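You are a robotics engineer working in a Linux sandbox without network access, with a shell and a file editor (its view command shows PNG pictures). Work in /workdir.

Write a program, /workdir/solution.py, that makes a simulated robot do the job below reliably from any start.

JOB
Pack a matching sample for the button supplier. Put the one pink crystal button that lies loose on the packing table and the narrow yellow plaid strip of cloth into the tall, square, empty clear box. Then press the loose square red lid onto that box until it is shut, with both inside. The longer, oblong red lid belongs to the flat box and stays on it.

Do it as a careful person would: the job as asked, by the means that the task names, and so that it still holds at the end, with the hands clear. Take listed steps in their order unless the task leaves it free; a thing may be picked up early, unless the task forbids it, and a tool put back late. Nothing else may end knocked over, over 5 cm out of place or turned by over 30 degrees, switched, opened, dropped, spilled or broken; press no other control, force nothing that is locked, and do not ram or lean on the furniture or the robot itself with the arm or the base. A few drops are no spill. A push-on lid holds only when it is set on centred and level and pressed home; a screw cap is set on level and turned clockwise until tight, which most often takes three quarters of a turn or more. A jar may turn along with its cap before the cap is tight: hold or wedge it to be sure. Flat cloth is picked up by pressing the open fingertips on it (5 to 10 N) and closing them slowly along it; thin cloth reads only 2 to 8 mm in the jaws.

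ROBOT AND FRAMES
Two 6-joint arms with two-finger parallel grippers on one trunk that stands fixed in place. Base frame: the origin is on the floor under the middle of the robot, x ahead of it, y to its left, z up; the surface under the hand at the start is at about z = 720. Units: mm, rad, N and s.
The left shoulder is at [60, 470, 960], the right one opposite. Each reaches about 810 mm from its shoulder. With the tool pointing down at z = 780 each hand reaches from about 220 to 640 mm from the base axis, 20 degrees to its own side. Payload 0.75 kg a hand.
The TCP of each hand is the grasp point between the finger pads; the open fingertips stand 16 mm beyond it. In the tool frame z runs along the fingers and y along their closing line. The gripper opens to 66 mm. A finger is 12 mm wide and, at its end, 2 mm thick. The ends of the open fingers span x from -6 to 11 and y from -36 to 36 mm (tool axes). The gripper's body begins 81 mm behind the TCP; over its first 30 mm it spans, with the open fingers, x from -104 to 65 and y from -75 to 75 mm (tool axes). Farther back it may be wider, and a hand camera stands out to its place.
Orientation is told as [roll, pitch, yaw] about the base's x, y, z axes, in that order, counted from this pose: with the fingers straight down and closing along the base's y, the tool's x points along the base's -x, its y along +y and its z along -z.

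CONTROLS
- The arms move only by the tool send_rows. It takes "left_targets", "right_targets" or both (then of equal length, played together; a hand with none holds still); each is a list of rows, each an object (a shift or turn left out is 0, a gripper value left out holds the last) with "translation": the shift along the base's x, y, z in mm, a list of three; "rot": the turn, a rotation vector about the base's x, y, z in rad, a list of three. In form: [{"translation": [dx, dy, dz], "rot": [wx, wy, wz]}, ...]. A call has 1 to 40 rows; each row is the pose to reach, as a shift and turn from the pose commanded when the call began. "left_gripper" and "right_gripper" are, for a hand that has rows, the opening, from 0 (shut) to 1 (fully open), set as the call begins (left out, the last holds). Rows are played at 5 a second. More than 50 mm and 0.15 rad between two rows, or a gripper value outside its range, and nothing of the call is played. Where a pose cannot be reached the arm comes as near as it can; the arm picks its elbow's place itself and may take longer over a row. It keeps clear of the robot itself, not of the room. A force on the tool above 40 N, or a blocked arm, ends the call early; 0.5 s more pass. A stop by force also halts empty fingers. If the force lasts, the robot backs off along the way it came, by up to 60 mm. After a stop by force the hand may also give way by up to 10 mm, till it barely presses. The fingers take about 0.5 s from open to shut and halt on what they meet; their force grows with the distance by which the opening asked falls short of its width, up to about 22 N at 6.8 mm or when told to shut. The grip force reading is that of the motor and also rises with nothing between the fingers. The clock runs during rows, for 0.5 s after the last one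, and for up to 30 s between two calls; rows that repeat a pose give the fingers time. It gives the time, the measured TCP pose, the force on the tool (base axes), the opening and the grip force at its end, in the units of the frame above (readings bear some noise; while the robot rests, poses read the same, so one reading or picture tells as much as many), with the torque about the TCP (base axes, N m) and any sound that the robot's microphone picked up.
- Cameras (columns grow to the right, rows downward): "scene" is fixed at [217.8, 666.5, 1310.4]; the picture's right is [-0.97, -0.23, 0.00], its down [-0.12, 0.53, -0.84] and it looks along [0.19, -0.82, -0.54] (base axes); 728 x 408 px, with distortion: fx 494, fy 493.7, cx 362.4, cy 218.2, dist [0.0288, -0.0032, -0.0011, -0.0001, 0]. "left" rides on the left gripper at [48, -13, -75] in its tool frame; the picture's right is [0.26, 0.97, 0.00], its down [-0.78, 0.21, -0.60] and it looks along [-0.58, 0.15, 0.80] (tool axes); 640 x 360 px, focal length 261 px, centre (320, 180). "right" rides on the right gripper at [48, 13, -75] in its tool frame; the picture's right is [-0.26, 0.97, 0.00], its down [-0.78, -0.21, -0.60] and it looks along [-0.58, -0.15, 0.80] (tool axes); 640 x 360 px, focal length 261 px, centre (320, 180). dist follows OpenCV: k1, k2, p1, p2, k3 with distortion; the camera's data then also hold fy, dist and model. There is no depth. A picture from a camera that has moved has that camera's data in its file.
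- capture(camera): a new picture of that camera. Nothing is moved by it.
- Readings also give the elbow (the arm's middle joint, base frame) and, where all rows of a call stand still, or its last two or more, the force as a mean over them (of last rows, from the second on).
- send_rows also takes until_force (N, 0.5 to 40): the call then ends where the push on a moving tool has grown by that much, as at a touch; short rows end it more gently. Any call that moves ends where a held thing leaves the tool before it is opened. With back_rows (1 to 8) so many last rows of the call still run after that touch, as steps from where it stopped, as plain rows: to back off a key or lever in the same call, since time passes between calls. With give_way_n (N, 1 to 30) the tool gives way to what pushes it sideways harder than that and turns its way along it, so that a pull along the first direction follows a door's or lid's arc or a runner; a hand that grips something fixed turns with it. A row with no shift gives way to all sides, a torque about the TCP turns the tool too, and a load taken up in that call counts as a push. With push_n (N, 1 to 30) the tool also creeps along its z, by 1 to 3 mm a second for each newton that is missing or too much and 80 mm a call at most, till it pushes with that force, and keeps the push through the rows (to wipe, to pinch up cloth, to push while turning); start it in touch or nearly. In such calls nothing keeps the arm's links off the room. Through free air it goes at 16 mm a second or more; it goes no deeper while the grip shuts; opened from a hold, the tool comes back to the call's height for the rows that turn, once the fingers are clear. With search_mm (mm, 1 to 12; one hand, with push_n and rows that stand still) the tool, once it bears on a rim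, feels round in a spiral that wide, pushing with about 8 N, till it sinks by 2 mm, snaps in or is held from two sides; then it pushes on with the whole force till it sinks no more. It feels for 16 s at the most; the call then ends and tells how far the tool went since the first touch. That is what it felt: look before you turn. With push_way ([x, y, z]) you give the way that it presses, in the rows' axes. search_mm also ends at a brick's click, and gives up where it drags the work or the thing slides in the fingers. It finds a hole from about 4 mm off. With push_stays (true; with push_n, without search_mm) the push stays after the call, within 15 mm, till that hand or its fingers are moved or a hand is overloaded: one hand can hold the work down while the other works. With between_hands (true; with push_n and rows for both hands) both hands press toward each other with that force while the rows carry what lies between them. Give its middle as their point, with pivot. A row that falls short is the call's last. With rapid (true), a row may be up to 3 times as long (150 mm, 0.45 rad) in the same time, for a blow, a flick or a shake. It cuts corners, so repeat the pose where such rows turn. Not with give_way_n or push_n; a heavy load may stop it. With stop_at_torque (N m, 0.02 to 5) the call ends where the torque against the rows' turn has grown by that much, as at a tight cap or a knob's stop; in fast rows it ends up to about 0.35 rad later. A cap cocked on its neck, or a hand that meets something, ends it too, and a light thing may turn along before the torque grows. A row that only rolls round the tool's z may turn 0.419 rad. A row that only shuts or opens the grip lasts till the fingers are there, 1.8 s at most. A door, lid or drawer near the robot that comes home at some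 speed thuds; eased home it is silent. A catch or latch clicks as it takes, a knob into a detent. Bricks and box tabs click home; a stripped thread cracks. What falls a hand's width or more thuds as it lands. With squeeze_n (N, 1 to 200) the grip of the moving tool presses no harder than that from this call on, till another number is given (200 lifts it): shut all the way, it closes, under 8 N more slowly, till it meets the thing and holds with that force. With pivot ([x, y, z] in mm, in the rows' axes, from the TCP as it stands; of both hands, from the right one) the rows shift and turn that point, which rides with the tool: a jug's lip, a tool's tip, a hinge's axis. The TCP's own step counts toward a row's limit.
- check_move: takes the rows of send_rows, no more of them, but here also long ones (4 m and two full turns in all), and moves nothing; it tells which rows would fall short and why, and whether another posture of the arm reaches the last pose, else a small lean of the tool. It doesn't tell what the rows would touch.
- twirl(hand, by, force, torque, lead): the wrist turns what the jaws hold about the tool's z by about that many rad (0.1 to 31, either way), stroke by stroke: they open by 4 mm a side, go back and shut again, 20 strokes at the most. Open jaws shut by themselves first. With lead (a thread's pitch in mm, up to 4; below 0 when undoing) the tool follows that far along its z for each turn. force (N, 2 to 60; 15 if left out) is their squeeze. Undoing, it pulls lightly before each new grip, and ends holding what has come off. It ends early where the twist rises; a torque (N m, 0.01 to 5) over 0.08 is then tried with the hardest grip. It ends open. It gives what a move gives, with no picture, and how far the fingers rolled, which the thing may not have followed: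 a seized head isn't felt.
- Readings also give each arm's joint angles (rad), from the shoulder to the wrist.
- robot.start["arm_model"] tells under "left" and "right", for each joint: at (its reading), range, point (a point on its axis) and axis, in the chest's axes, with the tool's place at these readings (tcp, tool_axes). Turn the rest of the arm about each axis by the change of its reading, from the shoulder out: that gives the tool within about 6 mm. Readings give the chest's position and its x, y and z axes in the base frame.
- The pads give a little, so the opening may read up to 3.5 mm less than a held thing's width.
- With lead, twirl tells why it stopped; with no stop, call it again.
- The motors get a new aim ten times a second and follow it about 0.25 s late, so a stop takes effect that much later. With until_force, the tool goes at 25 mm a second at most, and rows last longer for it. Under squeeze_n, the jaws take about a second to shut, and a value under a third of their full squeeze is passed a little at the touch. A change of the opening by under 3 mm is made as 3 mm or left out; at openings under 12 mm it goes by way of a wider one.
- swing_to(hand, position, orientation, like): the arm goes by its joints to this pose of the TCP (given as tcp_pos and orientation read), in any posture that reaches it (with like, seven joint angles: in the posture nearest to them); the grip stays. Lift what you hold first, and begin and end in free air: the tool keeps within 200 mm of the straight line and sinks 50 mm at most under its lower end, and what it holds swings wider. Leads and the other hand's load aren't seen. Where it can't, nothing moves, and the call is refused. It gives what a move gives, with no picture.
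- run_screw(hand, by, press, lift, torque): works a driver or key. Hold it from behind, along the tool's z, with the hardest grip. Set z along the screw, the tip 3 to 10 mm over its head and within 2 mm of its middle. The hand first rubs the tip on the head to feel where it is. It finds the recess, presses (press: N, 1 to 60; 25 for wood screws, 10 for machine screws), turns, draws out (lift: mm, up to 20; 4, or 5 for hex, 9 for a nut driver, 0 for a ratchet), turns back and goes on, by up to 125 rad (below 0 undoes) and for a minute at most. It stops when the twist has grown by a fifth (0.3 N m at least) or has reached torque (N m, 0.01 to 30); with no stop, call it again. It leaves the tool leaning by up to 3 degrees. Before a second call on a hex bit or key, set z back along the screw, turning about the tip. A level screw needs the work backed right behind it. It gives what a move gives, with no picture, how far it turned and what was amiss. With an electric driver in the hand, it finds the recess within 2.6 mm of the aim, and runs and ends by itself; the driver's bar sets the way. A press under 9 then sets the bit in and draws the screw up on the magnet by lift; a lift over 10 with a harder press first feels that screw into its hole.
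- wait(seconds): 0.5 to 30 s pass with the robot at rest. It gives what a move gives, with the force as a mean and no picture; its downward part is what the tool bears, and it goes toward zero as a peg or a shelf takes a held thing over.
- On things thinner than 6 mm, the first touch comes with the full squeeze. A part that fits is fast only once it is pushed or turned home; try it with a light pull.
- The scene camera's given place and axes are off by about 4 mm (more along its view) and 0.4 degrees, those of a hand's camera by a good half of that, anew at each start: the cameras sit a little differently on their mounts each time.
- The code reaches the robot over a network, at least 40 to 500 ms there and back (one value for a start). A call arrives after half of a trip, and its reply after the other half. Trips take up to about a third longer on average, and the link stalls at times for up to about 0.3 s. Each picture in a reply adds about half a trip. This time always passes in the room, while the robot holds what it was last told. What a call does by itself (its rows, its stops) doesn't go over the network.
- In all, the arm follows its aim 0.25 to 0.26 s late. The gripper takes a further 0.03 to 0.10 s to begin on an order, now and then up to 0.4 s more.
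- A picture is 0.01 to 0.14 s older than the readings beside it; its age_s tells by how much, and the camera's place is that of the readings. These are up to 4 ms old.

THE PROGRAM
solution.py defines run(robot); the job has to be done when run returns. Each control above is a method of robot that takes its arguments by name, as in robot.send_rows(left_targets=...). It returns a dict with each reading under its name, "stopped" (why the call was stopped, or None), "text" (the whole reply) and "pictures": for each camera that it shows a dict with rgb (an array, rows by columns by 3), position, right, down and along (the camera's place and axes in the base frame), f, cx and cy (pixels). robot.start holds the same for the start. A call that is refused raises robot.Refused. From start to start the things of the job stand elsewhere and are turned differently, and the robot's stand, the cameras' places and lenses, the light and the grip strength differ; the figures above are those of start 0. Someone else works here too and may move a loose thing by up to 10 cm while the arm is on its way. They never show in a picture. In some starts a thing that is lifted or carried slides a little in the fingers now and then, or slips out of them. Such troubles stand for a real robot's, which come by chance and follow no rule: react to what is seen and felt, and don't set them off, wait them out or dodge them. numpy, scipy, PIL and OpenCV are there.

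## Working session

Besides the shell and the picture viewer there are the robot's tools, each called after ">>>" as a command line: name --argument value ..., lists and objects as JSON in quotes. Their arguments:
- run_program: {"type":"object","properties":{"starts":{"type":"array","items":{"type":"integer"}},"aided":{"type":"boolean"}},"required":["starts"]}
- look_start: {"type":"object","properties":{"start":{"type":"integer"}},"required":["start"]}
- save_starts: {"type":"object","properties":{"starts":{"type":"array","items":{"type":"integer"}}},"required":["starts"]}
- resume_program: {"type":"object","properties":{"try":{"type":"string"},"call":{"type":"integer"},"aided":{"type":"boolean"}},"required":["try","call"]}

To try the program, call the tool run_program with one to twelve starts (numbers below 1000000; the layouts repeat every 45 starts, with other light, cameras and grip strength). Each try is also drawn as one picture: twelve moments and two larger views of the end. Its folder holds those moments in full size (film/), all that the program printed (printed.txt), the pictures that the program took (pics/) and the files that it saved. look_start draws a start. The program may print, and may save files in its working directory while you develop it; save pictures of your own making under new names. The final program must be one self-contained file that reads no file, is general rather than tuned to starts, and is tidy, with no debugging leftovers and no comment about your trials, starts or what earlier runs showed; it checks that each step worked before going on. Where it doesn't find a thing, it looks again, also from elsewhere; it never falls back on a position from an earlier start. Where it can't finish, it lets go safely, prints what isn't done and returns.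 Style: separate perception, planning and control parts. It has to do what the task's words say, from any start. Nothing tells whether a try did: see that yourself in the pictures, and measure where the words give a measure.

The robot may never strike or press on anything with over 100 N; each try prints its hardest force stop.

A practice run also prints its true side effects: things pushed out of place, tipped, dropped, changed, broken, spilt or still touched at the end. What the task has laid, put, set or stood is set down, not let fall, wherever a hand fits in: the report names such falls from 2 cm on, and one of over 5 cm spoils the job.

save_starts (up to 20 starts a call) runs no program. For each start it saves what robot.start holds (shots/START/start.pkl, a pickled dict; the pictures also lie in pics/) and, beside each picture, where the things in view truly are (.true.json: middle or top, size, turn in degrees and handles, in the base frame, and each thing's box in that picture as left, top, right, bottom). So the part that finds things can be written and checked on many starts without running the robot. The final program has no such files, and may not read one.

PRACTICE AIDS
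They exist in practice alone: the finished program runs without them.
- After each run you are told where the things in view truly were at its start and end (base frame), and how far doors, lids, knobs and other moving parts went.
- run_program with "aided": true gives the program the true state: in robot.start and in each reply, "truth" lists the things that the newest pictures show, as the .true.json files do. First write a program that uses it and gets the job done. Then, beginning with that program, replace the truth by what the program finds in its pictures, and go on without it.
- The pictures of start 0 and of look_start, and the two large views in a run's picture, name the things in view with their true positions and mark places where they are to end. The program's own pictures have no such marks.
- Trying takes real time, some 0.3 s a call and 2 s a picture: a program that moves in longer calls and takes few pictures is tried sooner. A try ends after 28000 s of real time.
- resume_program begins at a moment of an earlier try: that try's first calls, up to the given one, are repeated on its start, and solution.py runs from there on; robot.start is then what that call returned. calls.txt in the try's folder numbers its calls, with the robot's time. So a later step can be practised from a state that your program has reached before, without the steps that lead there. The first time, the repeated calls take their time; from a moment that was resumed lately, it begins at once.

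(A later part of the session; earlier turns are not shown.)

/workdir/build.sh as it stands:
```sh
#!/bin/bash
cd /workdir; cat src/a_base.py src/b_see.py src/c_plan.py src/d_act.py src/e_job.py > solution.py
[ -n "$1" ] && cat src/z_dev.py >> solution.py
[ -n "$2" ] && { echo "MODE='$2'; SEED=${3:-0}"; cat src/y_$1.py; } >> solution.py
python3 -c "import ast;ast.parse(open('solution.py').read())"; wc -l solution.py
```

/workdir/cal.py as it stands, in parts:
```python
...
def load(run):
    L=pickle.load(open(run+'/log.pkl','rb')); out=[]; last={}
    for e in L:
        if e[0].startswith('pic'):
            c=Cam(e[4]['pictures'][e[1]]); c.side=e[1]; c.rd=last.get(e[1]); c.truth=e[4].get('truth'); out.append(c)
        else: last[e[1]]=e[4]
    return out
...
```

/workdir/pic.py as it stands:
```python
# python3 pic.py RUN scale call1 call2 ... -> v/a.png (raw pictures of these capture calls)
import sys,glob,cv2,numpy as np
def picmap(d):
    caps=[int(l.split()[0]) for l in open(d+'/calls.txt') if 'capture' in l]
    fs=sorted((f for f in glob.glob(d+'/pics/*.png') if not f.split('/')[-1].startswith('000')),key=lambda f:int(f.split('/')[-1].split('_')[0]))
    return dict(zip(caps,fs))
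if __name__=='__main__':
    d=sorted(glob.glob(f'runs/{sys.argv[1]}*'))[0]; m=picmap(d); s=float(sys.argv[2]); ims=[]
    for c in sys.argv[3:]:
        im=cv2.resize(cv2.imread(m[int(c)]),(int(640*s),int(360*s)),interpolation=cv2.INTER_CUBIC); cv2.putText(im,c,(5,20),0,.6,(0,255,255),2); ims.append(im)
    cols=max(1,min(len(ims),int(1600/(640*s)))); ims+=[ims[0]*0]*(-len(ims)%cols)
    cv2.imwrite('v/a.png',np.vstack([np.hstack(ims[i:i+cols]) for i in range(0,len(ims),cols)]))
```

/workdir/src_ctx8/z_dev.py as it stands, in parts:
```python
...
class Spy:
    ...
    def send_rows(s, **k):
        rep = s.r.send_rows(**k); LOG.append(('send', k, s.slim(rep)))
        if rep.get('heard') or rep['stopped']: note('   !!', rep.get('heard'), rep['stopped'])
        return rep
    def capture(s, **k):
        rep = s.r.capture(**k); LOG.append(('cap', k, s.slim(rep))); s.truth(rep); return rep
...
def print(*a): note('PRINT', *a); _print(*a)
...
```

View /workdir/v/a.png

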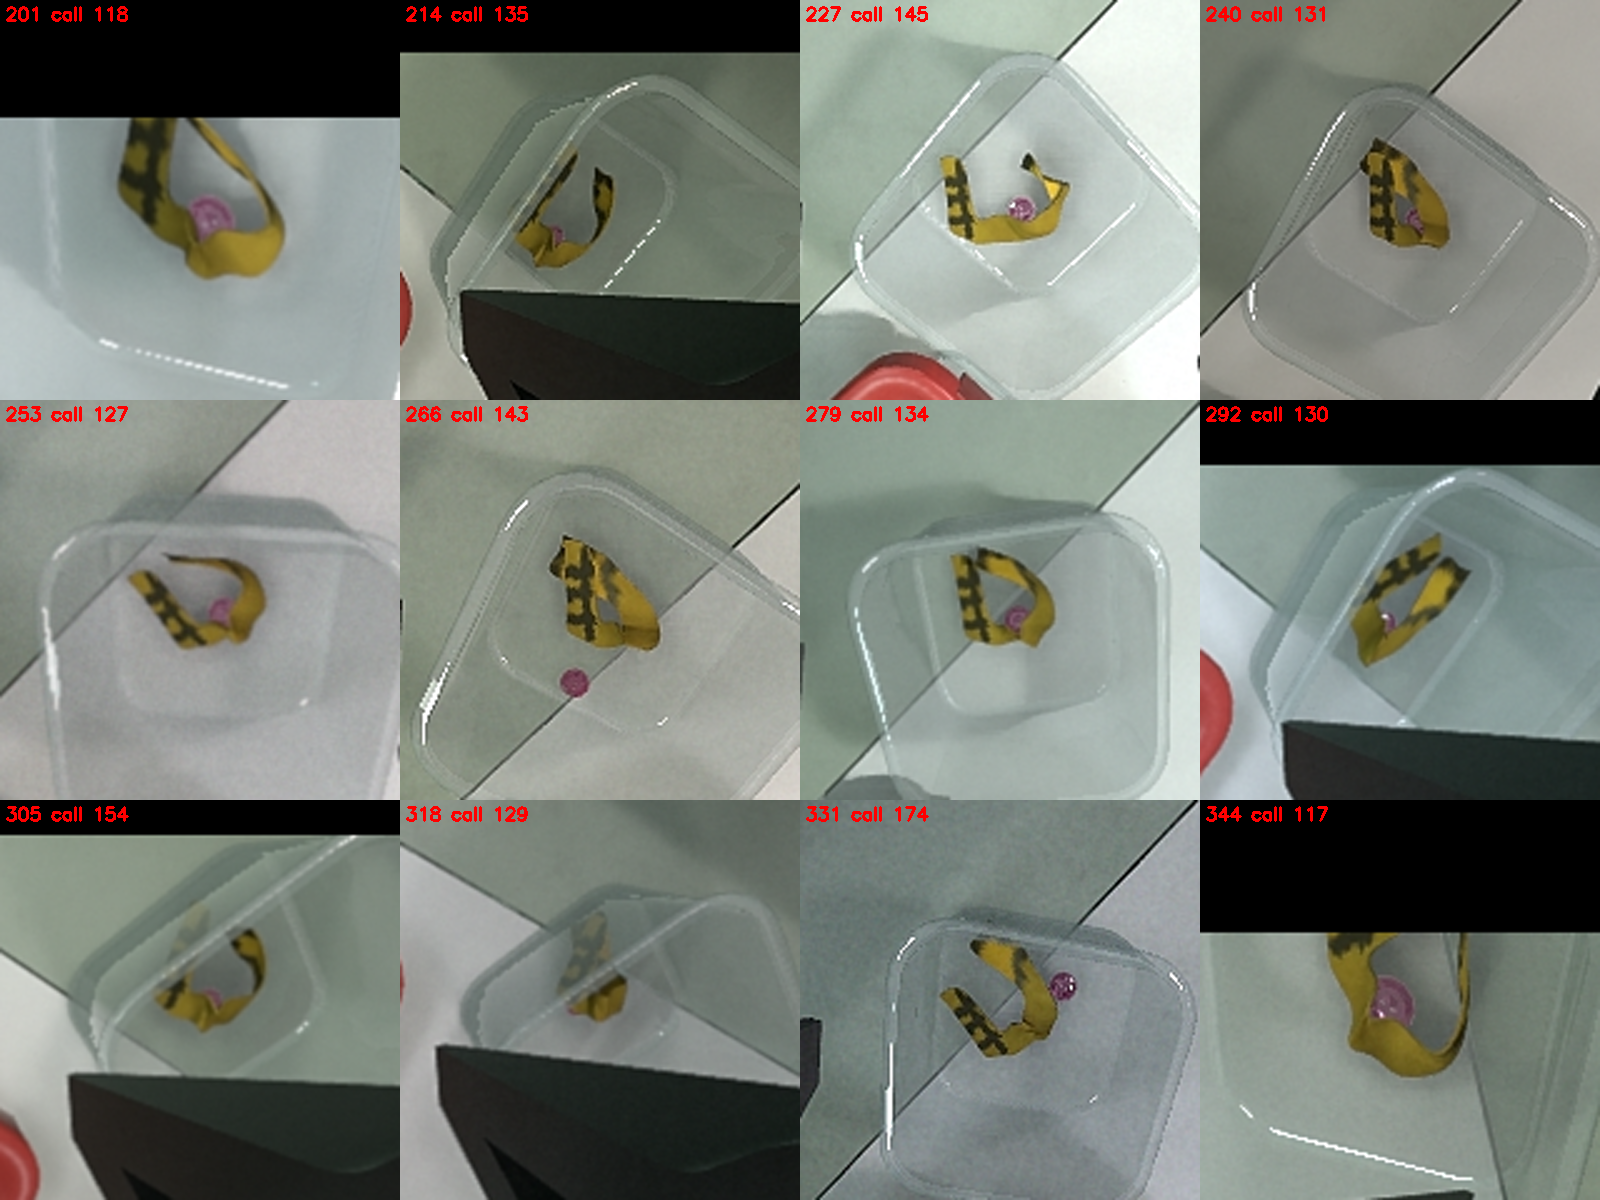

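View /workdir/v/b.png

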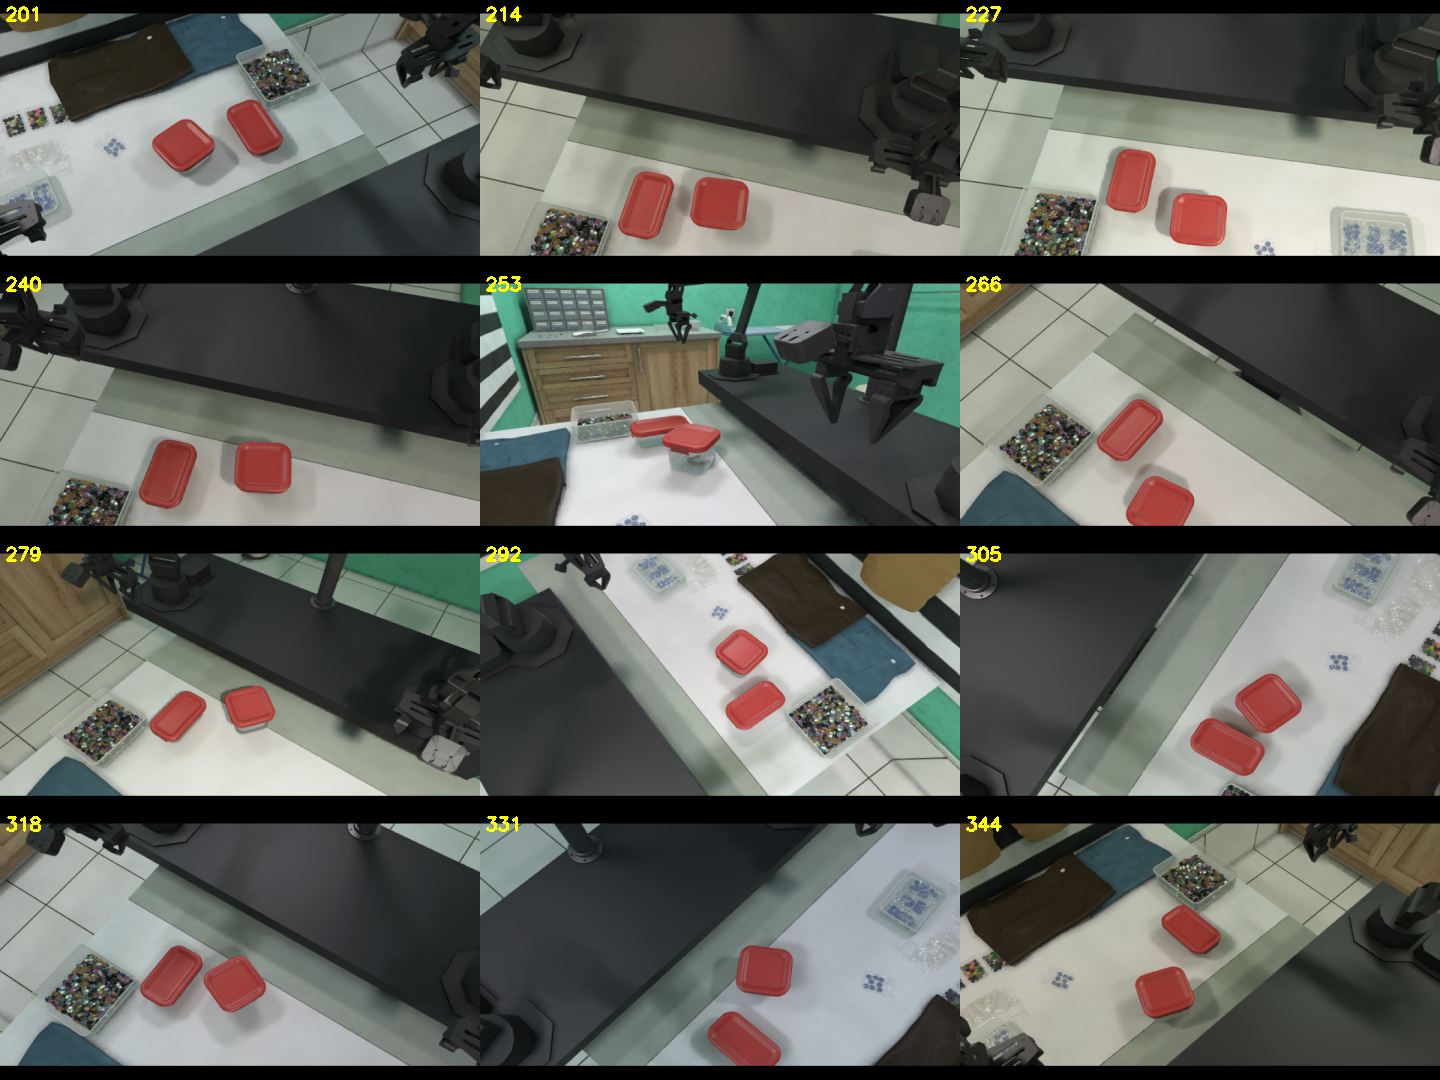

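```bash
cd /workdir; for s in 266 305 331 318; do echo "== $s"; cat runs/047_start$s/printed.txt | cut -c1-110; python3 - <<E
from pic import picmap
import json
d='runs/047_start$s'; m=picmap(d)
T={int(l.split()[0]):l.split()[1] for l in open(d+'/calls.txt')}
print(' '.join(f"{c}{m[c].split('_')[-1][0]}@{float(T[c]):.0f}" for c in sorted(m) if c>36))
E
done
```

```text
== 266
Trying again: the box is no longer where it was.
Trying again: the left hand was stopped: stopped in row 18 (left hand): the held thing left the tool; the comm
Done: the box is packed and shut.
37l@65 39l@68 42r@74 45l@79 47l@81 49l@83 51l@86 53l@89 55l@92 57l@95 59l@98 61l@101 63l@105 74l@124 76l@125 78l@128 89l@146 92l@150 105r@170 110l@182 112l@185 115l@189 130r@209 132r@215 140r@228 143l@235 146r@240 148l@244 150r@247 163l@263 165r@270 166l@270 172l@284 175r@293 182l@307 184l@308 186l@311 201l@335
== 305
Trying again: the right hand was stopped: stopped in row 16 (right hand): the held thing left the tool; the co
Done: the box is packed and shut.
37l@52 39l@54 42r@60 45l@65 47l@67 49l@68 51l@71 53l@75 64l@95 67l@99 81r@117 83r@122 91r@133 94l@138 96l@141 99l@144 113r@163 115r@168 123r@180 126l@187 129r@192 131l@196 133r@201 149l@219 154r@229 156r@235 158r@239 160l@242 162r@248 175l@264 177r@270 178l@270 184l@284 187r@291 194l@304 196l@305 198l@310 212l@331
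== 331
Trying again: the left hand was stopped: stopped in row 2 (left hand): the held thing left the tool; the comma
Trying again: the left hand was stopped: stopped in row 2 (left hand): the held thing left the tool; the comma
Trying again: the left hand was stopped: stopped in row 1 (left hand): the force on the tool passed its limit 
Trying again: the left hand was stopped: stopped in row 15 (left hand): the held thing left the tool; the comm
Done: the box is packed and shut.
37l@66 39l@69 42r@75 45l@81 47l@83 49l@84 52l@88 67l@108 70l@112 88l@136 91l@140 104l@157 107l@161 119r@179 124l@190 126l@193 129l@197 142r@215 144r@220 152r@233 155l@240 158r@247 161l@252 163l@256 174l@274 177r@279 179l@283 181r@286 195l@304 197r@308 198l@308 204l@323 207r@329 214l@343 216l@345 218l@349 234l@371
== 318
Done: the box is packed and shut.
37l@68 39l@70 42r@76 45l@82 47l@84 49l@86 51l@89 53l@94 64l@114 67l@118 81r@139 83r@143 91r@156 94r@163 97l@168 100l@173 114r@194 116r@199 124r@213 127r@220 129r@222 131l@226 133r@230 146l@247 148r@252 149l@253 155l@266 158r@274 165l@288 167l@290 169l@295 182l@316
```

```bash
cd /workdir; python3 - <<'E'
from pic import picmap
import cv2,numpy as np
sel=[(318,94),(318,97),(318,127),(266,92),(266,105),(266,110),(305,133),(305,149),(305,154),(305,160),(331,70),(331,91),(331,107),(331,119),(331,124),(331,126)]
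ims=[]
for s,c in sel:
    im=cv2.resize(cv2.imread(picmap(f'runs/047_start{s}')[c]),(440,248),interpolation=cv2.INTER_AREA); cv2.putText(im,f'{s}:{c}',(5,20),0,.6,(0,0,255),2); ims.append(im)
cv2.imwrite('v/a.png',np.vstack([np.hstack(ims[i:i+4]) for i in range(0,16,4)]))
E
sed -n '106,111p' runs/047_start266/calls.txt | tr '\n' ';'; echo; sed -n '119,125p' runs/047_start331/calls.txt | tr '\n' ';'
```

```text
106 175.1 s send_rows;107 176.8 s send_rows;108 180.5 s send_rows;109 182.1 s send_rows;110 182.2 s capture;111 184.6 s send_rows;
119 178.8 s capture;120 183.2 s send_rows;121 184.4 s send_rows;122 188.4 s send_rows;123 189.9 s send_rows;124 190.1 s capture;125 192.3 s send_rows;
```

View /workdir/v/a.png

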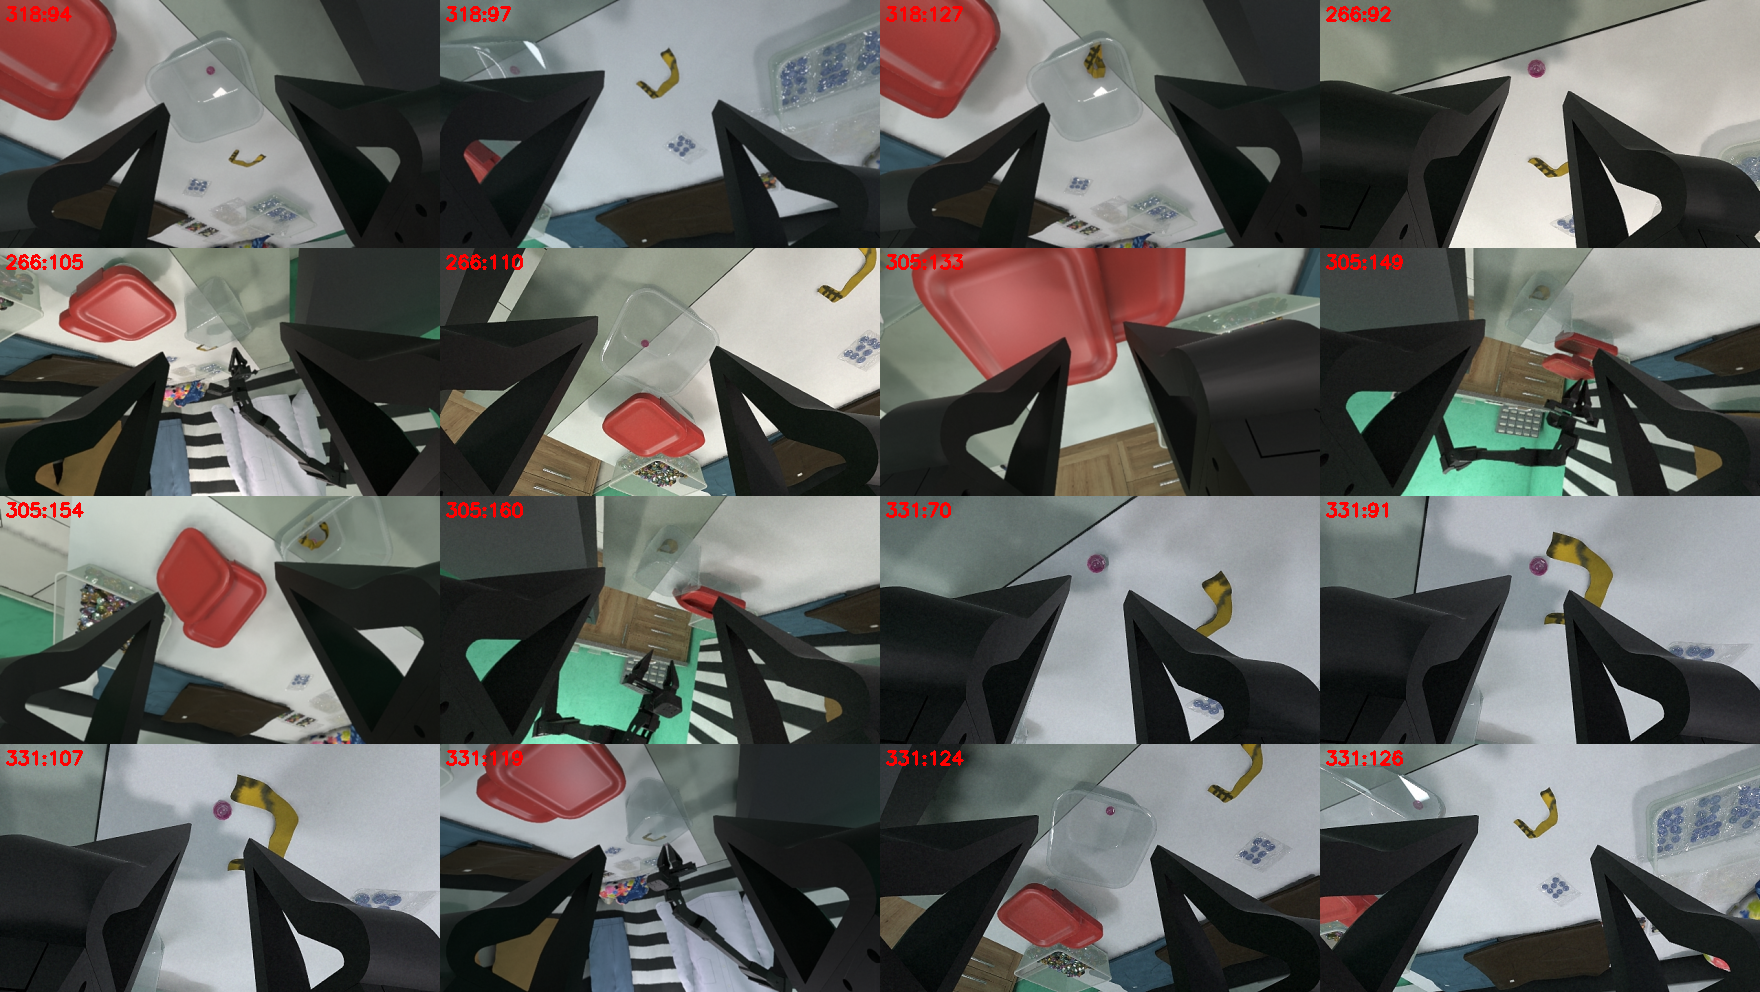

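```bash
cd /workdir; python3 - <<E
from pic import picmap
d='runs/047_start279'; m=picmap(d)
T={int(l.split()[0]):l.split()[1] for l in open(d+'/calls.txt')}
print(' '.join(f"{c}{m[c].split('_')[-1][0]}@{float(T[c]):.0f}" for c in sorted(m) if 36<c<120))
E
cat res.sh; cat src/y_btn.py | head -40; cat t62.py | head -40
```

```text
37l@60 39l@64 42r@69 45l@74 47l@76 49l@77 52l@80 68r@101 70r@105 78r@117 81l@122 83l@125 86l@128 102r@149 104r@154 112r@166 115l@173 118r@178
#!/bin/bash
# dev build for resuming at the lid stage
./build.sh dev && cat >> solution.py <<'P'
def _nopack(job, load): job.packed.add(load.name)
Job.pack = _nopack
_survey = Job.survey
def _s(job):
    job.world.lid_may_lean = True; job.seek = lambda n: None; _survey(job)
Job.survey = _s
P

# ---- practice: repeated button picks with different ways of closing
EXTRA = {}
_sr = Spy.send_rows
def _send(s, **k):
    k.update(EXTRA); EXTRA.clear(); return _sr(s, **k)
Spy.send_rows = _send
def closing(arm, v):
    o = []
    def g(x, sq=None):
        if sq: EXTRA['squeeze_n'] = sq
        try: arm.grip(x)
        finally: o.append((arm.opening(), arm.link.reading[arm.side + '_finger_force'], arm.upward_force()))
    try:
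        if v == 'A': g(20); g(10); g(0)
        if v == 'B': g(20); g(0, 7)
        if v == 'C': g(20); g(0, 12)
        if v == 'D': g(20); g(16); g(10)
        if v == 'E': g(0, 7)
        if v in 'PQR': g(20); g(0, 12)
    except Mishap as m: o.append('STOP')
    return o
def _run(robot):
    job = Job(robot); res = []
    pic = job.overview()
    if job.world.find(pic, 'box'): job.box_home = job.box_pose()
    for name in job.loose: job.sight(name, pic)
    job.calibrate('left', 'lid'); job.calibrate(job.eye_for_box('left'), 'box')
    for n in range(SEED):
        v = MODE[n % len(MODE)]; line = f'BTN {v}'
        try:
            job.seek('button'); side, grasp = job.plan_pick('button'); arm = job.arms[side]
            if not job.position_box(side, np.inf, room_needed(grasp, 32)): break
            job.make_way(side); EXTRA['squeeze_n'] = 200
            job.travel(side, backed_off(grasp, 45), opening=32)
            grasp = job.check_grasp(side, BUTTON, grasp); line += f" at {TRUTH.get('button', {}).get('centre')} lean {tilt_of(grasp @ DOWN) / DEGREE:.0f}"
            arm.approach(grasp, (24, 10)); arm.touch_down(grasp, 7); low = arm.pose()
            o = closing(arm, v); line += f' {o[-1]}'
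            if 'STOP' in o: raise Mishap('stop')
            job.held = side, BUTTON; job.check_hold()
import pickle,glob,sys,numpy as np
np.set_printoptions(suppress=True,precision=0,linewidth=200)
rows=[]
for d in sorted(sum([glob.glob('runs/'+a) for a in sys.argv[1:]],[])):
    try: L=pickle.load(open(d+'/log.pkl','rb'))
    except Exception: continue
    for i,(k,kw,r) in enumerate(L):
        if k=='send' and 'held thing left' in str(r['stopped']):
            s='left' if 'left_targets' in kw else 'right'
            prev=[x for x in L[:i] if x[0]=='send'][-1][2]
            if not 12<=prev[s+'_opening']<14.5 or s=='right': continue
            after=next((t['centre'] for x in L[i:] if x[0]=='cap' for t in x[2]['truth'] if t['name']=='crystal button' and (t['centre'][1]<370 or t['centre'][0]<440)),None)
            p=np.array(r[s+'_tcp_pos'])
            rows.append((prev[s+'_finger_force'],d[5:],i,p,after,None if after is None else round(np.hypot(*(p[:2]-after[:2]))),r.get('heard')))
for r in sorted(rows,key=lambda r:r[0]): print(*r)
```

```bash
cd /workdir; cat > solution.py <<'E'
def run(robot):
    print(robot.start["left_tcp_pos"], robot.start["left_opening"])
    r = robot.send_rows(left_targets=[{"translation": [0, 0, 0]}] * 6, left_gripper=0.5, squeeze_n=200)
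    print(r["left_opening"], r.get("heard"))
    robot.send_rows(left_targets=[{"translation": [0, 0, 20 * k]} for k in range(1, 5)])
    robot.wait(seconds=2)
    robot.capture(camera="left")
E
```

```text
(no output)
```

>>> resume_program --try "047_start279" --call 70

```text
start 279: the program ran to its end; ended at 111 s after 4 calls; force stops 0; side effects: none; picture: runs/048_start279/film.png
truly, at the start (base frame, mm): crystal button middle [346.0, 253.0, 723.0], turned -25.0 degrees; tall lidded box middle [329.0, 31.0, 766.0], turned 53.0 degrees; plaid strip middle [426.0, 247.0, 721.0], its own corners [[383.0, 273.0, 721.0], [416.0, 204.0, 724.0], [451.0, 218.0, 721.0], [445.0, 254.0, 721.0]], 100% lying open; lid middle [397.0, -130.0, 791.0], turned -90.0 degrees; lid middle [440.0, -120.0, 779.0], turned 0.0 degrees; flat button box middle [440.0, -120.0, 750.0], turned 0.0 degrees; lilac crystal button middle [553.0, 237.0, 723.0], turned -6.0 degrees; lilac crystal button middle [564.0, 211.0, 723.0], turned 26.0 degrees; lilac crystal button middle [566.0, 230.0, 723.0], turned 4.0 degrees; lilac crystal button middle [567.0, 246.0, 723.0], turned -76.0 degrees; lilac crystal button middle [578.0, 218.0, 723.0], turned 86.0 degrees; small zip bag middle [584.0, 237.0, 724.0], its own corners [[532.0, 246.0, 725.0], [556.0, 192.0, 725.0], [637.0, 227.0, 722.0], [612.0, 282.0, 721.0]], 100% lying open; lilac crystal button middle [581.0, 251.0, 723.0], turned -36.0 degrees; lilac crystal button middle [586.0, 237.0, 723.0], turned -86.0 degrees; square tub middle [590.0, -280.0, 754.0], turned -90.0 degrees; lilac crystal button middle [595.0, 225.0, 723.0], turned -28.0 degrees
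truly, at the end (base frame, mm): crystal button middle [329.0, 29.0, 727.0], turned -34.0 degrees; tall lidded box middle [329.0, 31.0, 766.0], turned 53.0 degrees; plaid strip middle [426.0, 247.0, 721.0], its own corners [[383.0, 273.0, 721.0], [416.0, 204.0, 724.0], [451.0, 218.0, 721.0], [445.0, 254.0, 721.0]], 100% lying open; lid middle [397.0, -130.0, 791.0], turned -90.0 degrees; lid middle [440.0, -120.0, 779.0], turned 0.0 degrees; flat button box middle [440.0, -120.0, 750.0], turned 0.0 degrees; lilac crystal button middle [564.0, 211.0, 723.0], turned 26.0 degrees; lilac crystal button middle [553.0, 237.0, 723.0], turned -6.0 degrees; lilac crystal button middle [566.0, 230.0, 723.0], turned 4.0 degrees; lilac crystal button middle [578.0, 218.0, 723.0], turned 86.0 degrees; lilac crystal button middle [567.0, 246.0, 723.0], turned -76.0 degrees; small zip bag middle [584.0, 237.0, 724.0], its own corners [[532.0, 246.0, 725.0], [556.0, 192.0, 725.0], [637.0, 227.0, 722.0], [612.0, 282.0, 721.0]], 100% lying open; lilac crystal button middle [586.0, 237.0, 723.0], turned -86.0 degrees; lilac crystal button middle [595.0, 225.0, 723.0], turned -28.0 degrees; lilac crystal button middle [581.0, 251.0, 723.0], turned -36.0 degrees; square tub middle [590.0, -280.0, 754.0], turned -90.0 degrees
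[336.1, 31.4, 871.7] 12.7
32.7 thud
```

```bash
cd /workdir; ./build.sh; md5sum solution.py
```

```text
2026 solution.py
b47e4faf84861d0020989823706823f2  solution.py
```

```bash
cd /workdir; ./build.sh dev; cat t61.py; cat src/z_dev.py | head -70
```

```text
2084 solution.py
import pickle,sys,numpy as np
np.set_printoptions(suppress=True,precision=1,linewidth=200)
d=sys.argv[1]; a,b=int(sys.argv[2]),int(sys.argv[3])
L=pickle.load(open('runs/'+d+'/log.pkl','rb'))
for i in range(a,b+1):
    k,kw,r=L[i]
    if k!='send':
        print(i,'cap',[ (x['name'],x['centre'],x.get('tilt')) for x in r['truth'] if x['name']=='crystal button' and x['centre'][1]<350]); continue
    s='left' if 'left_targets' in kw else 'right'
    print(i,'g',kw.get(s+'_gripper') and round(kw[s+'_gripper']*66,1),'t',r['time_s'],'pos',r[s+'_tcp_pos'],'F',r[s+'_force'],'M',r[s+'_moment'],'op',r[s+'_opening'],'ff',r[s+'_finger_force'],r.get('heard'))


# ---- development logging (not part of the final program)
import pickle, time, traceback, zlib
np.set_printoptions(suppress=True, precision=1, linewidth=200)
LOG = []; TRUTH = {}; EV = []
def note(*a):
    EV.append(' '.join(str(x) for x in a))
class Spy:
    def __init__(s, robot): s.r = robot; s.start = dict(robot.start); p = s.start.get('pictures') or {}; s.start['pictures'] = {c: p[c] if c in p else robot.capture(camera=c)['pictures'][c] for c in ('scene', 'left', 'right')}; s.Refused = robot.Refused; LOG.append(('start', None, s.slim(s.start))); s.truth(robot.start)
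    def slim(s, rep):
        rep = dict(rep); rep['pictures'] = {k: {**v, 'rgb': None} for k, v in rep.get('pictures', {}).items()}; rep['truth'] = [x for x in rep.get('truth', []) if 'lilac' not in x['name'] and x['centre'][1] < 400]; return rep
    def truth(s, rep):
        for x in rep.get('truth', []):
            n = {'tall lidded box': 'box', 'plaid strip': 'strip', 'crystal button': 'button'}.get(x['name'], x['name'])
            if n == 'lid' and x['size'][0] > 150: n = 'oblong lid'
            if n == 'button' and x['centre'][1] > 370 and x['centre'][0] > 440 or n == 'lid' and x['centre'][1] > 350: continue
            TRUTH[n] = x
    def send_rows(s, **k):
        rep = s.r.send_rows(**k); LOG.append(('send', k, s.slim(rep)))
        if rep.get('heard') or rep['stopped']: note('   !!', rep.get('heard'), rep['stopped'])
        return rep
    def capture(s, **k):
        rep = s.r.capture(**k); LOG.append(('cap', k, s.slim(rep))); s.truth(rep); return rep
def wrap_method(cls, name, after):
    f = getattr(cls, name)
    def g(self, *a, **k):
        r = f(self, *a, **k); after(self, r, *a, **k); return r
    setattr(cls, name, g)
def before_method(cls, name):
    f = getattr(cls, name)
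    def g(self, *a, **k):
        note(f'== {name} #{len(LOG)-1} t={self.link.reading["time_s"]}', *[getattr(x, 'name', x) for x in a if isinstance(x, (str, Load, dict))]); return f(self, *a, **k)
    setattr(cls, name, g)
FITS = []
def _match(w, fit, picture, name): FITS.append(f'{name[:3]}:' + ('-' if fit is None else f'{fit.support:.2f}/{fit.coverage:.2f}/{fit.surprise:.0f}'))
def _observe(j, r, camera, **k):
    o = []
    for n in sorted(r[1]):
        p = j.world._locate(n, r[0].joints, j.world.state)[0]; t = TRUTH.get(n)
        if n != 'oblong lid': o.append(f"{n}{p[:3,3]} y{yaw_of(p)/DEGREE:.0f} t{tilt_of(p)/DEGREE:.1f}" + (f" T{t['centre']} y{t['yaw']} t{t['tilt']}" if t else ''))
    note(f'  see #{len(LOG)-1}', camera, *FITS[-6:][:3], *o); FITS.clear()
def _move(a, miss, *goals, **k): k.get('touching') and k.get('pace') == 4 and abs(miss[2]) < 1.2 or note(f'  mv #{len(LOG)-1}', a.side[0], goals[-1][:3, 3], 'miss', miss, 'op', a.opening(), 'F', a.link.reading[a.side + '_force'], 'str', round(a.chain.stretch(goals[-1])), 'touch' if k.get('touching') else '')
def _sight(j, r, name, picture): note('  sight', name, picture.camera, r, TRUTH.get(name, {}).get('centre', ''))
wrap_method(World, 'match', _match); wrap_method(Job, 'observe', _observe); wrap_method(Arm, 'move', _move); wrap_method(Job, 'sight', _sight)
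wrap_method(Arm, 'grip', lambda a, r, o, **k: note('  grip', a.side[0], o, '->', r))
wrap_method(World, 'find', lambda w, r, p, n: (note('  find', n, p.camera, r, *FITS[-6:], w.pose(n)[:3, 3] if r else ''), FITS.clear()))
for _n in 'survey calibrate slide_box position_box restore_box pick deposit pack pick_lid turn_lid_over confirm_lid set_lid_on press_lid close_box set_down recover'.split(): before_method(Job, _n)
_run = run; _print = print
def print(*a): note('PRINT', *a); _print(*a)
def run(robot):
    t0 = time.process_time()
    try: _run(Spy(robot))
    except Exception: note(traceback.format_exc()); _print(traceback.format_exc()[-600:])
    finally:
        note('cpu', time.process_time() - t0)
        open('events.txt', 'w').write('\n'.join(EV) + '\n')
        if type(robot).__name__ != 'Fake': pickle.dump(LOG, open('log.pkl', 'wb'))
```

>>> run_program --starts '[331,266]' --aided true

```text
start 331: the program ran to its end; ended at 303 s after 185 calls; force stops 0; side effects: none; picture: runs/049_start331/film.png
truly, at the start (base frame, mm): crystal button middle [351.0, 173.0, 723.0], turned -169.0 degrees; tall lidded box middle [346.0, 56.0, 766.0], turned -146.0 degrees; plaid strip middle [426.0, 247.0, 721.0], its own corners [[383.0, 273.0, 721.0], [416.0, 204.0, 724.0], [451.0, 218.0, 721.0], [445.0, 254.0, 721.0]], 100% lying open; lid middle [397.0, -130.0, 791.0], turned -90.0 degrees; lid middle [440.0, -120.0, 779.0], turned 0.0 degrees; flat button box middle [440.0, -120.0, 750.0], turned 0.0 degrees; lilac crystal button middle [553.0, 237.0, 723.0], turned -6.0 degrees; lilac crystal button middle [564.0, 211.0, 723.0], turned 26.0 degrees; lilac crystal button middle [566.0, 230.0, 723.0], turned 4.0 degrees; lilac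 crystal button middle [567.0, 246.0, 723.0], turned -76.0 degrees
truly, at the end (base frame, mm): tall lidded box middle [349.0, 58.0, 766.0], turned -146.0 degrees; lilac crystal button middle [475.0, 434.0, 728.0], turned 84.0 degrees; lilac crystal button middle [474.0, 449.0, 728.0], turned 55.0 degrees; lilac crystal button middle [484.0, 424.0, 729.0], turned 42.0 degrees; lilac crystal button middle [489.0, 437.0, 729.0], turned -66.0 degrees; lilac crystal button middle [488.0, 450.0, 730.0], turned 84.0 degrees; lilac crystal button middle [498.0, 426.0, 732.0], turned -13.0 degrees; crystal button middle [473.0, 484.0, 727.0], turned -24.0 degrees; narrow zip bag of seven lilac buttons middle [504.0, 438.0, 735.0], its own corners [[457.0, 461.0, 730.0], [460.0, 409.0, 729.0], [553.0, 414.0, 738.0], [549.0, 467.0, 739.0]], 100% lying open; lilac crystal button middle [501.0, 445.0, 732.0], turned -43.0 degrees; crystal button middle [474.0, 499.0, 727.0], turned -37.0 degrees; lilac crystal button middle [501.0, 480.0, 733.0], turned -53.0 degrees; lilac crystal button middle [507.0, 432.0, 727.0], turned -59.0 degrees; crystal button middle [491.0, 484.0, 727.0], turned 5.0 degrees; narrow zip bag of lilac buttons and one blue middle [508.0, 438.0, 727.0], its own corners [[556.0, 414.0, 729.0], [553.0, 467.0, 729.0], [460.0, 462.0, 726.0], [463.0, 409.0, 725.0]], 100% lying open; narrow zip bag of eight lilac buttons middle [500.0, 492.0, 734.0], its own corners [[547.0, 468.0, 728.0], [544.0, 521.0, 729.0], [452.0, 516.0, 738.0], [455.0, 463.0, 737.0]], 100% lying open
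Trying again: the left hand was stopped: stopped in row 12 (left hand): the held thing left the tool; the commanded pose is now the measured one.
Done: the box is packed and shut.

start 266: the program ran to its end; ended at 315 s after 192 calls; force stops 0; side effects: none; picture: runs/049_start266/film.png
truly, at the start (base frame, mm): crystal button middle [369.0, 242.0, 723.0], turned -136.0 degrees; tall lidded box middle [598.0, 68.0, 766.0], turned 101.0 degrees; plaid strip middle [476.0, 247.0, 721.0], its own corners [[433.0, 273.0, 721.0], [466.0, 204.0, 724.0], [501.0, 218.0, 721.0], [495.0, 254.0, 721.0]], 100% lying open; lid middle [447.0, -130.0, 791.0], turned -90.0 degrees; lid middle [490.0, -120.0, 779.0], turned 0.0 degrees; flat button box middle [490.0, -120.0, 750.0], turned 0.0 degrees; lilac crystal button middle [602.0, 237.0, 723.0], turned -6.0 degrees
truly, at the end (base frame, mm): tall lidded box middle [602.0, 71.0, 766.0], turned 101.0 degrees; lid middle [490.0, -120.0, 779.0], turned 0.0 degrees; flat button box middle [490.0, -120.0, 750.0], turned 0.0 degrees; narrow zip bag middle [631.0, 375.0, 722.0], its own corners [[591.0, 405.0, 721.0], [587.0, 351.0, 722.0], [667.0, 345.0, 723.0], [671.0, 400.0, 721.0]], 100% lying open
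Done: the box is packed and shut.
```

```bash
cd /workdir; ./build.sh; md5sum solution.py; python3 t62.py '049*' '046*' '044*' '041*'
```

```text
2026 solution.py
b47e4faf84861d0020989823706823f2  solution.py
9.6 046_start55 63 [336. 353. 769.] [326.0, 373.0, 723.0] 22 None
10.2 046_start55 91 [374.  61. 762.] [363.0, 56.0, 727.0] 12 None
10.9 049_start331 67 [349.  46. 867.] [351.0, 82.0, 727.0] 36 thud
```

```bash
cd /workdir; python3 t61.py 049_start331 52 70 | cut -c1-170; python3 - <<'E'
import pickle,numpy as np
np.set_printoptions(suppress=True,precision=2,linewidth=200)
L=pickle.load(open('runs/049_start331/log.pkl','rb'))
for r in L[67][1]['left_targets']: print(np.array(r['translation']),np.array(r['rot']))
print(L[67][2]['text'][:400])
E
python3 t62.py '03*' '040*' '02*' | cut -c1-120
```

```text
52 cap [('crystal button', [351.0, 173.0, 723.0], 0)]
53 g None t 87.6 pos [346.9, 164.9, 756.4] F [-8.4, 9.8, 4.8] M [0.24, 0.25, 0.07] op 32.0 ff 0.0 None
54 g None t 89.1 pos [348.1, 159.3, 747.5] F [-7.8, 9.7, 5.5] M [0.23, 0.21, 0.04] op 32.0 ff 0.1 None
55 g None t 90.4 pos [349.3, 159.5, 741.4] F [-8.4, 8.3, 5.4] M [0.3, 0.16, -0.02] op 32.0 ff 0.1 None
56 g None t 91.5 pos [349.5, 159.9, 738.6] F [-8.7, 9.1, 5.6] M [0.26, 0.19, -0.03] op 32.0 ff 0.2 None
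57 g None t 92.5 pos [349.9, 159.5, 737.4] F [-7.9, 7.5, 5.9] M [0.3, 0.18, -0.03] op 32.0 ff 0.2 None
58 g None t 93.6 pos [350.0, 159.5, 736.5] F [-10.4, 10.2, 11.3] M [0.23, 0.27, -0.13] op 32.2 ff 0.5 None
59 g None t 94.7 pos [350.2, 159.4, 736.4] F [-10.6, 11.6, 15.6] M [0.15, 0.4, -0.06] op 32.2 ff 0.3 None
60 g None t 95.8 pos [350.4, 159.2, 736.4] F [-9.8, 10.5, 14.4] M [0.19, 0.38, -0.08] op 32.2 ff 0.6 None
61 g 20.0 t 97.1 pos [348.4, 157.7, 735.9] F [-10.3, 9.1, 12.6] M [0.14, 0.4, 0.07] op 20.8 ff 2.1 None
62 g 0.0 t 99.0 pos [348.7, 156.3, 736.0] F [-9.6, 5.7, 12.0] M [0.32, 0.4, -0.01] op 12.7 ff 10.3 None
63 g None t 100.8 pos [347.1, 160.7, 770.1] F [9.6, -10.1, -8.2] M [-0.27, -0.15, 0.03] op 12.5 ff 11.1 None
64 g None t 101.9 pos [346.9, 161.0, 770.1] F [8.4, -9.3, -8.3] M [-0.28, -0.17, 0.03] op 12.5 ff 10.8 None
65 g 66.0 t 106.0 pos [281.2, -188.6, 954.7] F [2.8, 0.0, 7.5] M [-0.09, 0.31, 0.3] op 66.0 ff 0.2 None
66 cap [('crystal button', [346.0, 176.0, 757.0], 1)]
67 g None t 109.9 pos [349.1, 45.8, 867.3] F [-1.1, 2.9, 0.1] M [0.02, 0.12, 0.0] op 0.0 ff 12.2 thud
68 g 26.0 t 111.4 pos [348.7, 45.5, 867.3] F [-1.4, 0.1, -0.2] M [0.1, -0.04, 0.02] op 26.0 ff 0.1 None
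69 g 66.0 t 115.3 pos [289.4, -400.4, 1018.1] F [0.1, 1.1, -9.1] M [0.2, -0.38, 0.02] op 66.0 ff 0.1 None
70 g 66.0 t 116.8 pos [302.6, 86.8, 923.4] F [9.8, -14.0, -1.6] M [-0.17, -0.22, -0.02] op 66.0 ff 0.0 None
[ 3.55 -2.49 23.77] [-0.01 -0.01  0.  ]
[ 3.99 -1.5  44.26] [-0.   -0.01  0.01]
[ 4.38 -0.48 64.73] [-0.   -0.02  0.01]
[ 4.74  0.55 85.19] [ 0.   -0.02  0.02]
[  5.04   1.59 105.63] [ 0.   -0.02  0.02]
[  1.34 -17.96  91.36] [0.05 0.01 0.04]
[  1.04 -37.87  91.05] [0.07 0.02 0.06]
[  0.71 -57.66  90.68] [0.09 0.04 0.08]
[  0.33 -77.34  90.27] [0.11 0.05 0.1 ]
[ -0.93 -97.41  89.72] [0.12 0.07 0.13]
[  -1.5  -116.9    89.23] [0.14 0.09 0.15]
[  -1.5  -116.9    89.23] [0.14 0.09 0.15]
time_s: 109.9
left_tcp_pos: [349.1, 45.8, 867.3]
left_orientation: [0.082, -0.019, -0.992]
left_force: [-1.1, 2.9, 0.1]
left_moment: [0.02, 0.12, 0.0]
left_opening: 0.0
left_finger_force: 12.2
left_joint angles: [1.005, 0.637, 0.0, 1.271, -0.089, 1.216, 0.044]
left_elbow: [181.0, 278.9, 1166.0]
right_tcp_pos: [280.4, -188.7, 953.4]
right_orientation: [0.067, -0.668, 1.407]
right_force: [1.4, 0.5, 
32.2 025_start30 70 [329.  44. 874.] [318.0, 129.0, 723.0] 86 thud
```

```bash
cd /workdir; sed -n 41,70p src/y_btn.py; cat > t64.py <<'E'
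import pickle,glob,numpy as np,collections
np.set_printoptions(suppress=True,precision=0,linewidth=200)
tot=collections.Counter()
for d in sorted(glob.glob('runs/0*')):
    try: ev=open(d+'/events.txt').read(); L=pickle.load(open(d+'/log.pkl','rb'))
    except Exception: continue
    if 'BTN' in open(d+'/printed.txt').read() or 'BTN' in ev: continue
    run=d[5:8]; what=None; n=0; sl=[]
    for l in ev.splitlines():
        if l.startswith('== pick #') : what=l.split()[-1]; n+=what=='button'
        if l.startswith('== pick_lid') or l.startswith('== slide_box') and what!='button': what='other'
        if 'held thing left' in l and l.startswith('   !!'): sl.append(what)
    if n: tot[run,'tries']+=1; tot[run,'picks']+=n
    for w in sl: tot[run,w]+=1
    if 'button' in sl: print(d,sl)
for run in sorted({k[0] for k in tot}): print(run,{k[1]:v for k,v in tot.items() if k[0]==run})
E
python3 t64.py | tail -40; for d in $(grep -l BTN runs/*/printed.txt | xargs -n1 dirname); do echo $d $(grep -c BTN $d/printed.txt); done
```

```text
            if v in 'PQR': EXTRA['squeeze_n'] = {'P': 4, 'Q': 7, 'R': 200}[v]
            arm.withdraw(12); line += f" lift {arm.opening()} ff {arm.link.reading[arm.side + '_finger_force']} rest"; job.check_hold()
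            for _ in range(3): arm._play([arm.command] * 25, None); line += f' {arm.opening()}'; job.check_hold()
            up = job.planner.eased(side, hand_pose([340, 60, TABLE + 150], -0.8))
            job.travel(side, up, TABLE + 150, pace=22); line += f' carry {arm.opening()}'; job.check_hold()
            if n >= SEED - 3: job.set_down()
            else:
                job.travel(side, backed_off(low, 45), TABLE + 150, pace=22); line += f' back {arm.opening()}'; job.check_hold()
                arm.approach(shift(z=3) @ low, (15, 0)); job.release()
            line += ' OK'
        except Mishap as m: line += f' FAIL {str(m)[-90:-40] if len(str(m)) > 60 else m}'
        except Trouble as t: note(line, 'TROUBLE', t); break
        note(line)
        job.recover()
    job.let_go(); job.park_both()
runs/025_start30 ['button']
runs/046_start55 ['button', 'button']
runs/049_start331 ['button']
022 {'tries': 4, 'picks': 4, 'other': 1}
023 {'tries': 8, 'picks': 13, 'other': 2}
025 {'tries': 5, 'picks': 7, 'button': 1, 'other': 2}
029 {'other': 2}
030 {'other': 2}
031 {'tries': 6, 'picks': 8, 'other': 2}
032 {'tries': 6, 'picks': 8}
033 {'tries': 8, 'picks': 9}
035 {'tries': 7, 'picks': 12, 'other': 3}
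039 {'other': 1}
040 {'other': 1}
041 {'tries': 8, 'picks': 12, 'other': 5}
044 {'tries': 12, 'picks': 16, 'other': 3}
046 {'tries': 12, 'picks': 13, 'button': 2, 'other': 2}
049 {'tries': 2, 'picks': 2, 'button': 1}dirname: missing operand
Try 'dirname --help' for more information.
```

```bash
cd /workdir; for f in $(grep -l BTN runs/*/events.txt); do echo "$f: $(grep BTN $f | awk '{v=$2; r=($NF=="OK")?"ok":(($0~/left the tool|held/)?"SLIP":"fail"); printf "%s:%s ", v, r}')"; done; grep -h BTN runs/*/events.txt | grep -v ' OK$' | cut -c1-190 | head -20
```

```text
runs/042_start76/events.txt: B:fail C:SLIP A:fail 
runs/042_start81/events.txt: B:fail C:ok A:ok B:fail C:SLIP A:ok B:fail C:fail A:SLIP B:ok C:SLIP A:ok 
runs/042_start88/events.txt: B:ok C:SLIP A:ok B:ok C:ok A:ok B:fail C:ok A:ok B:ok C:SLIP A:ok 
runs/043_start50/events.txt: P:ok Q:fail R:ok P:ok Q:ok R:ok P:ok Q:ok R:ok P:ok Q:ok R:ok 
runs/043_start63/events.txt: P:ok Q:ok R:ok P:ok Q:ok R:ok P:ok Q:ok R:ok P:ok Q:ok R:ok 
runs/043_start70/events.txt: P:ok Q:ok R:SLIP P:ok Q:SLIP R:ok P:ok Q:SLIP R:ok P:ok Q:ok R:SLIP 
runs/043_start88/events.txt: P:ok Q:ok R:SLIP P:SLIP Q:ok R:ok P:SLIP Q:ok R:SLIP P:ok Q:ok R:ok 
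BTN B at [214.0, 114.0, 723.0] lean 18 [(22.1, 4.5, 14.3), (0.0, 14.5, 12.2)] FAIL the button is not in the fingers
BTN C at [221.0, 114.0, 723.0] lean 18 [(23.0, 6.1, 16.5), (12.8, 10.4, 16.2)] lift 12.6 FAIL ow 8 (left hand): the held thing left the tool; th
BTN A TROUBLE the button was not found
BTN B at [208.0, 107.0, 723.0] lean 26 [(22.2, 5.9, 15.4), (22.2, 6.1, 16.0)] FAIL the button is not in the fingers
BTN B at [211.0, 118.0, 723.0] lean 26 [(22.8, 7.7, 18.0), (22.2, 6.1, 19.6)] FAIL the button is not in the fingers
BTN C at [211.0, 118.0, 723.0] lean 26 [(21.8, 4.6, 13.6), (13.0, 9.6, 14.4)] lift 12.8 FAIL w 11 (left hand): the held thing left the tool; th
BTN B at [291.0, 261.0, 723.0] lean 0 [(21.0, 5.3, 14.1), (21.0, 4.0, 15.2)] FAIL the button is not in the fingers
BTN C at [291.0, 261.0, 723.0] lean 0 [(25.2, 0.0, -0.9), 'STOP'] FAIL stop
BTN A at [291.0, 261.0, 723.0] lean 0 [(21.0, 3.6, 17.5), (12.5, 19.2, 19.6), (12.2, 33.0, 19.9)] lift 12.2 FAIL w 16 (left hand): the held thing left the tool; th
BTN C at [292.0, 222.0, 723.0] lean 0 [(21.2, 4.6, 13.4), (13.0, 10.0, 17.5)] lift 12.8 carry 12.8 FAIL ow 6 (left hand): the held thing left the tool; th
BTN C at [283.0, 166.0, 723.0] lean 0 [(20.4, 1.6, 14.6), (13.2, 9.4, 15.0)] lift 13.0 carry 13.0 back 12.7 FAIL ow 5 (left hand): the held thing left the tool; th
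BTN B at [306.0, 141.0, 723.0] lean 0 [(21.7, 5.3, 16.6), (18.7, 4.0, 16.0)] FAIL the button is not in the fingers
BTN C at [323.0, 220.0, 723.0] lean 0 [(21.4, 4.7, 12.2), (13.0, 10.2, 11.7)] lift 12.7 carry 12.7 FAIL ow 4 (left hand): the held thing left the tool; th
BTN Q at [471.0, 184.0, 723.0] lean 0 STOP FAIL stop
BTN R at [314.0, 192.0, 723.0] lean 0 (13.0, 9.9, 13.5) lift 12.3 ff 25.8 rest 12.3 12.3 12.3 FAIL w 14 (left hand): the held thing left the tool; th
BTN Q at [578.0, 330.0, 723.0] lean 0 (12.5, 13.0, 11.2) lift 12.8 ff 8.5 rest 12.8 12.8 12.8 FAIL w 10 (left hand): the held thing left the tool; th
BTN Q at [563.0, 322.0, 723.0] lean 0 (12.8, 10.0, 13.0) lift 12.8 ff 8.0 rest 12.8 12.8 12.8 FAIL ow 8 (left hand): the held thing left the tool; th
BTN R at [288.0, 218.0, 723.0] lean 0 (12.8, 11.8, 16.2) lift 12.3 ff 26.2 rest 12.3 12.3 12.3 carry 12.3 FAIL ow 4 (left hand): the held thing left the tool; th
BTN R at [286.0, 167.0, 723.0] lean 0 (12.8, 9.7, 14.0) lift 12.2 ff 29.8 rest 12.2 12.2 12.2 carry 12.2 FAIL ow 5 (left hand): the held thing left the tool; th
BTN P at [362.0, 142.0, 723.0] lean 0 (12.5, 11.0, 12.6) lift 12.5 ff 11.0 rest 12.5 12.5 12.5 carry 12.5 back 12.5 FAIL ow 5 (left hand): the held thing left the tool; th
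```

```bash
cd /workdir; md5sum solution.py solution_final_candidate.py
```

```text
b47e4faf84861d0020989823706823f2  solution.py
b47e4faf84861d0020989823706823f2  solution_final_candidate.py
```

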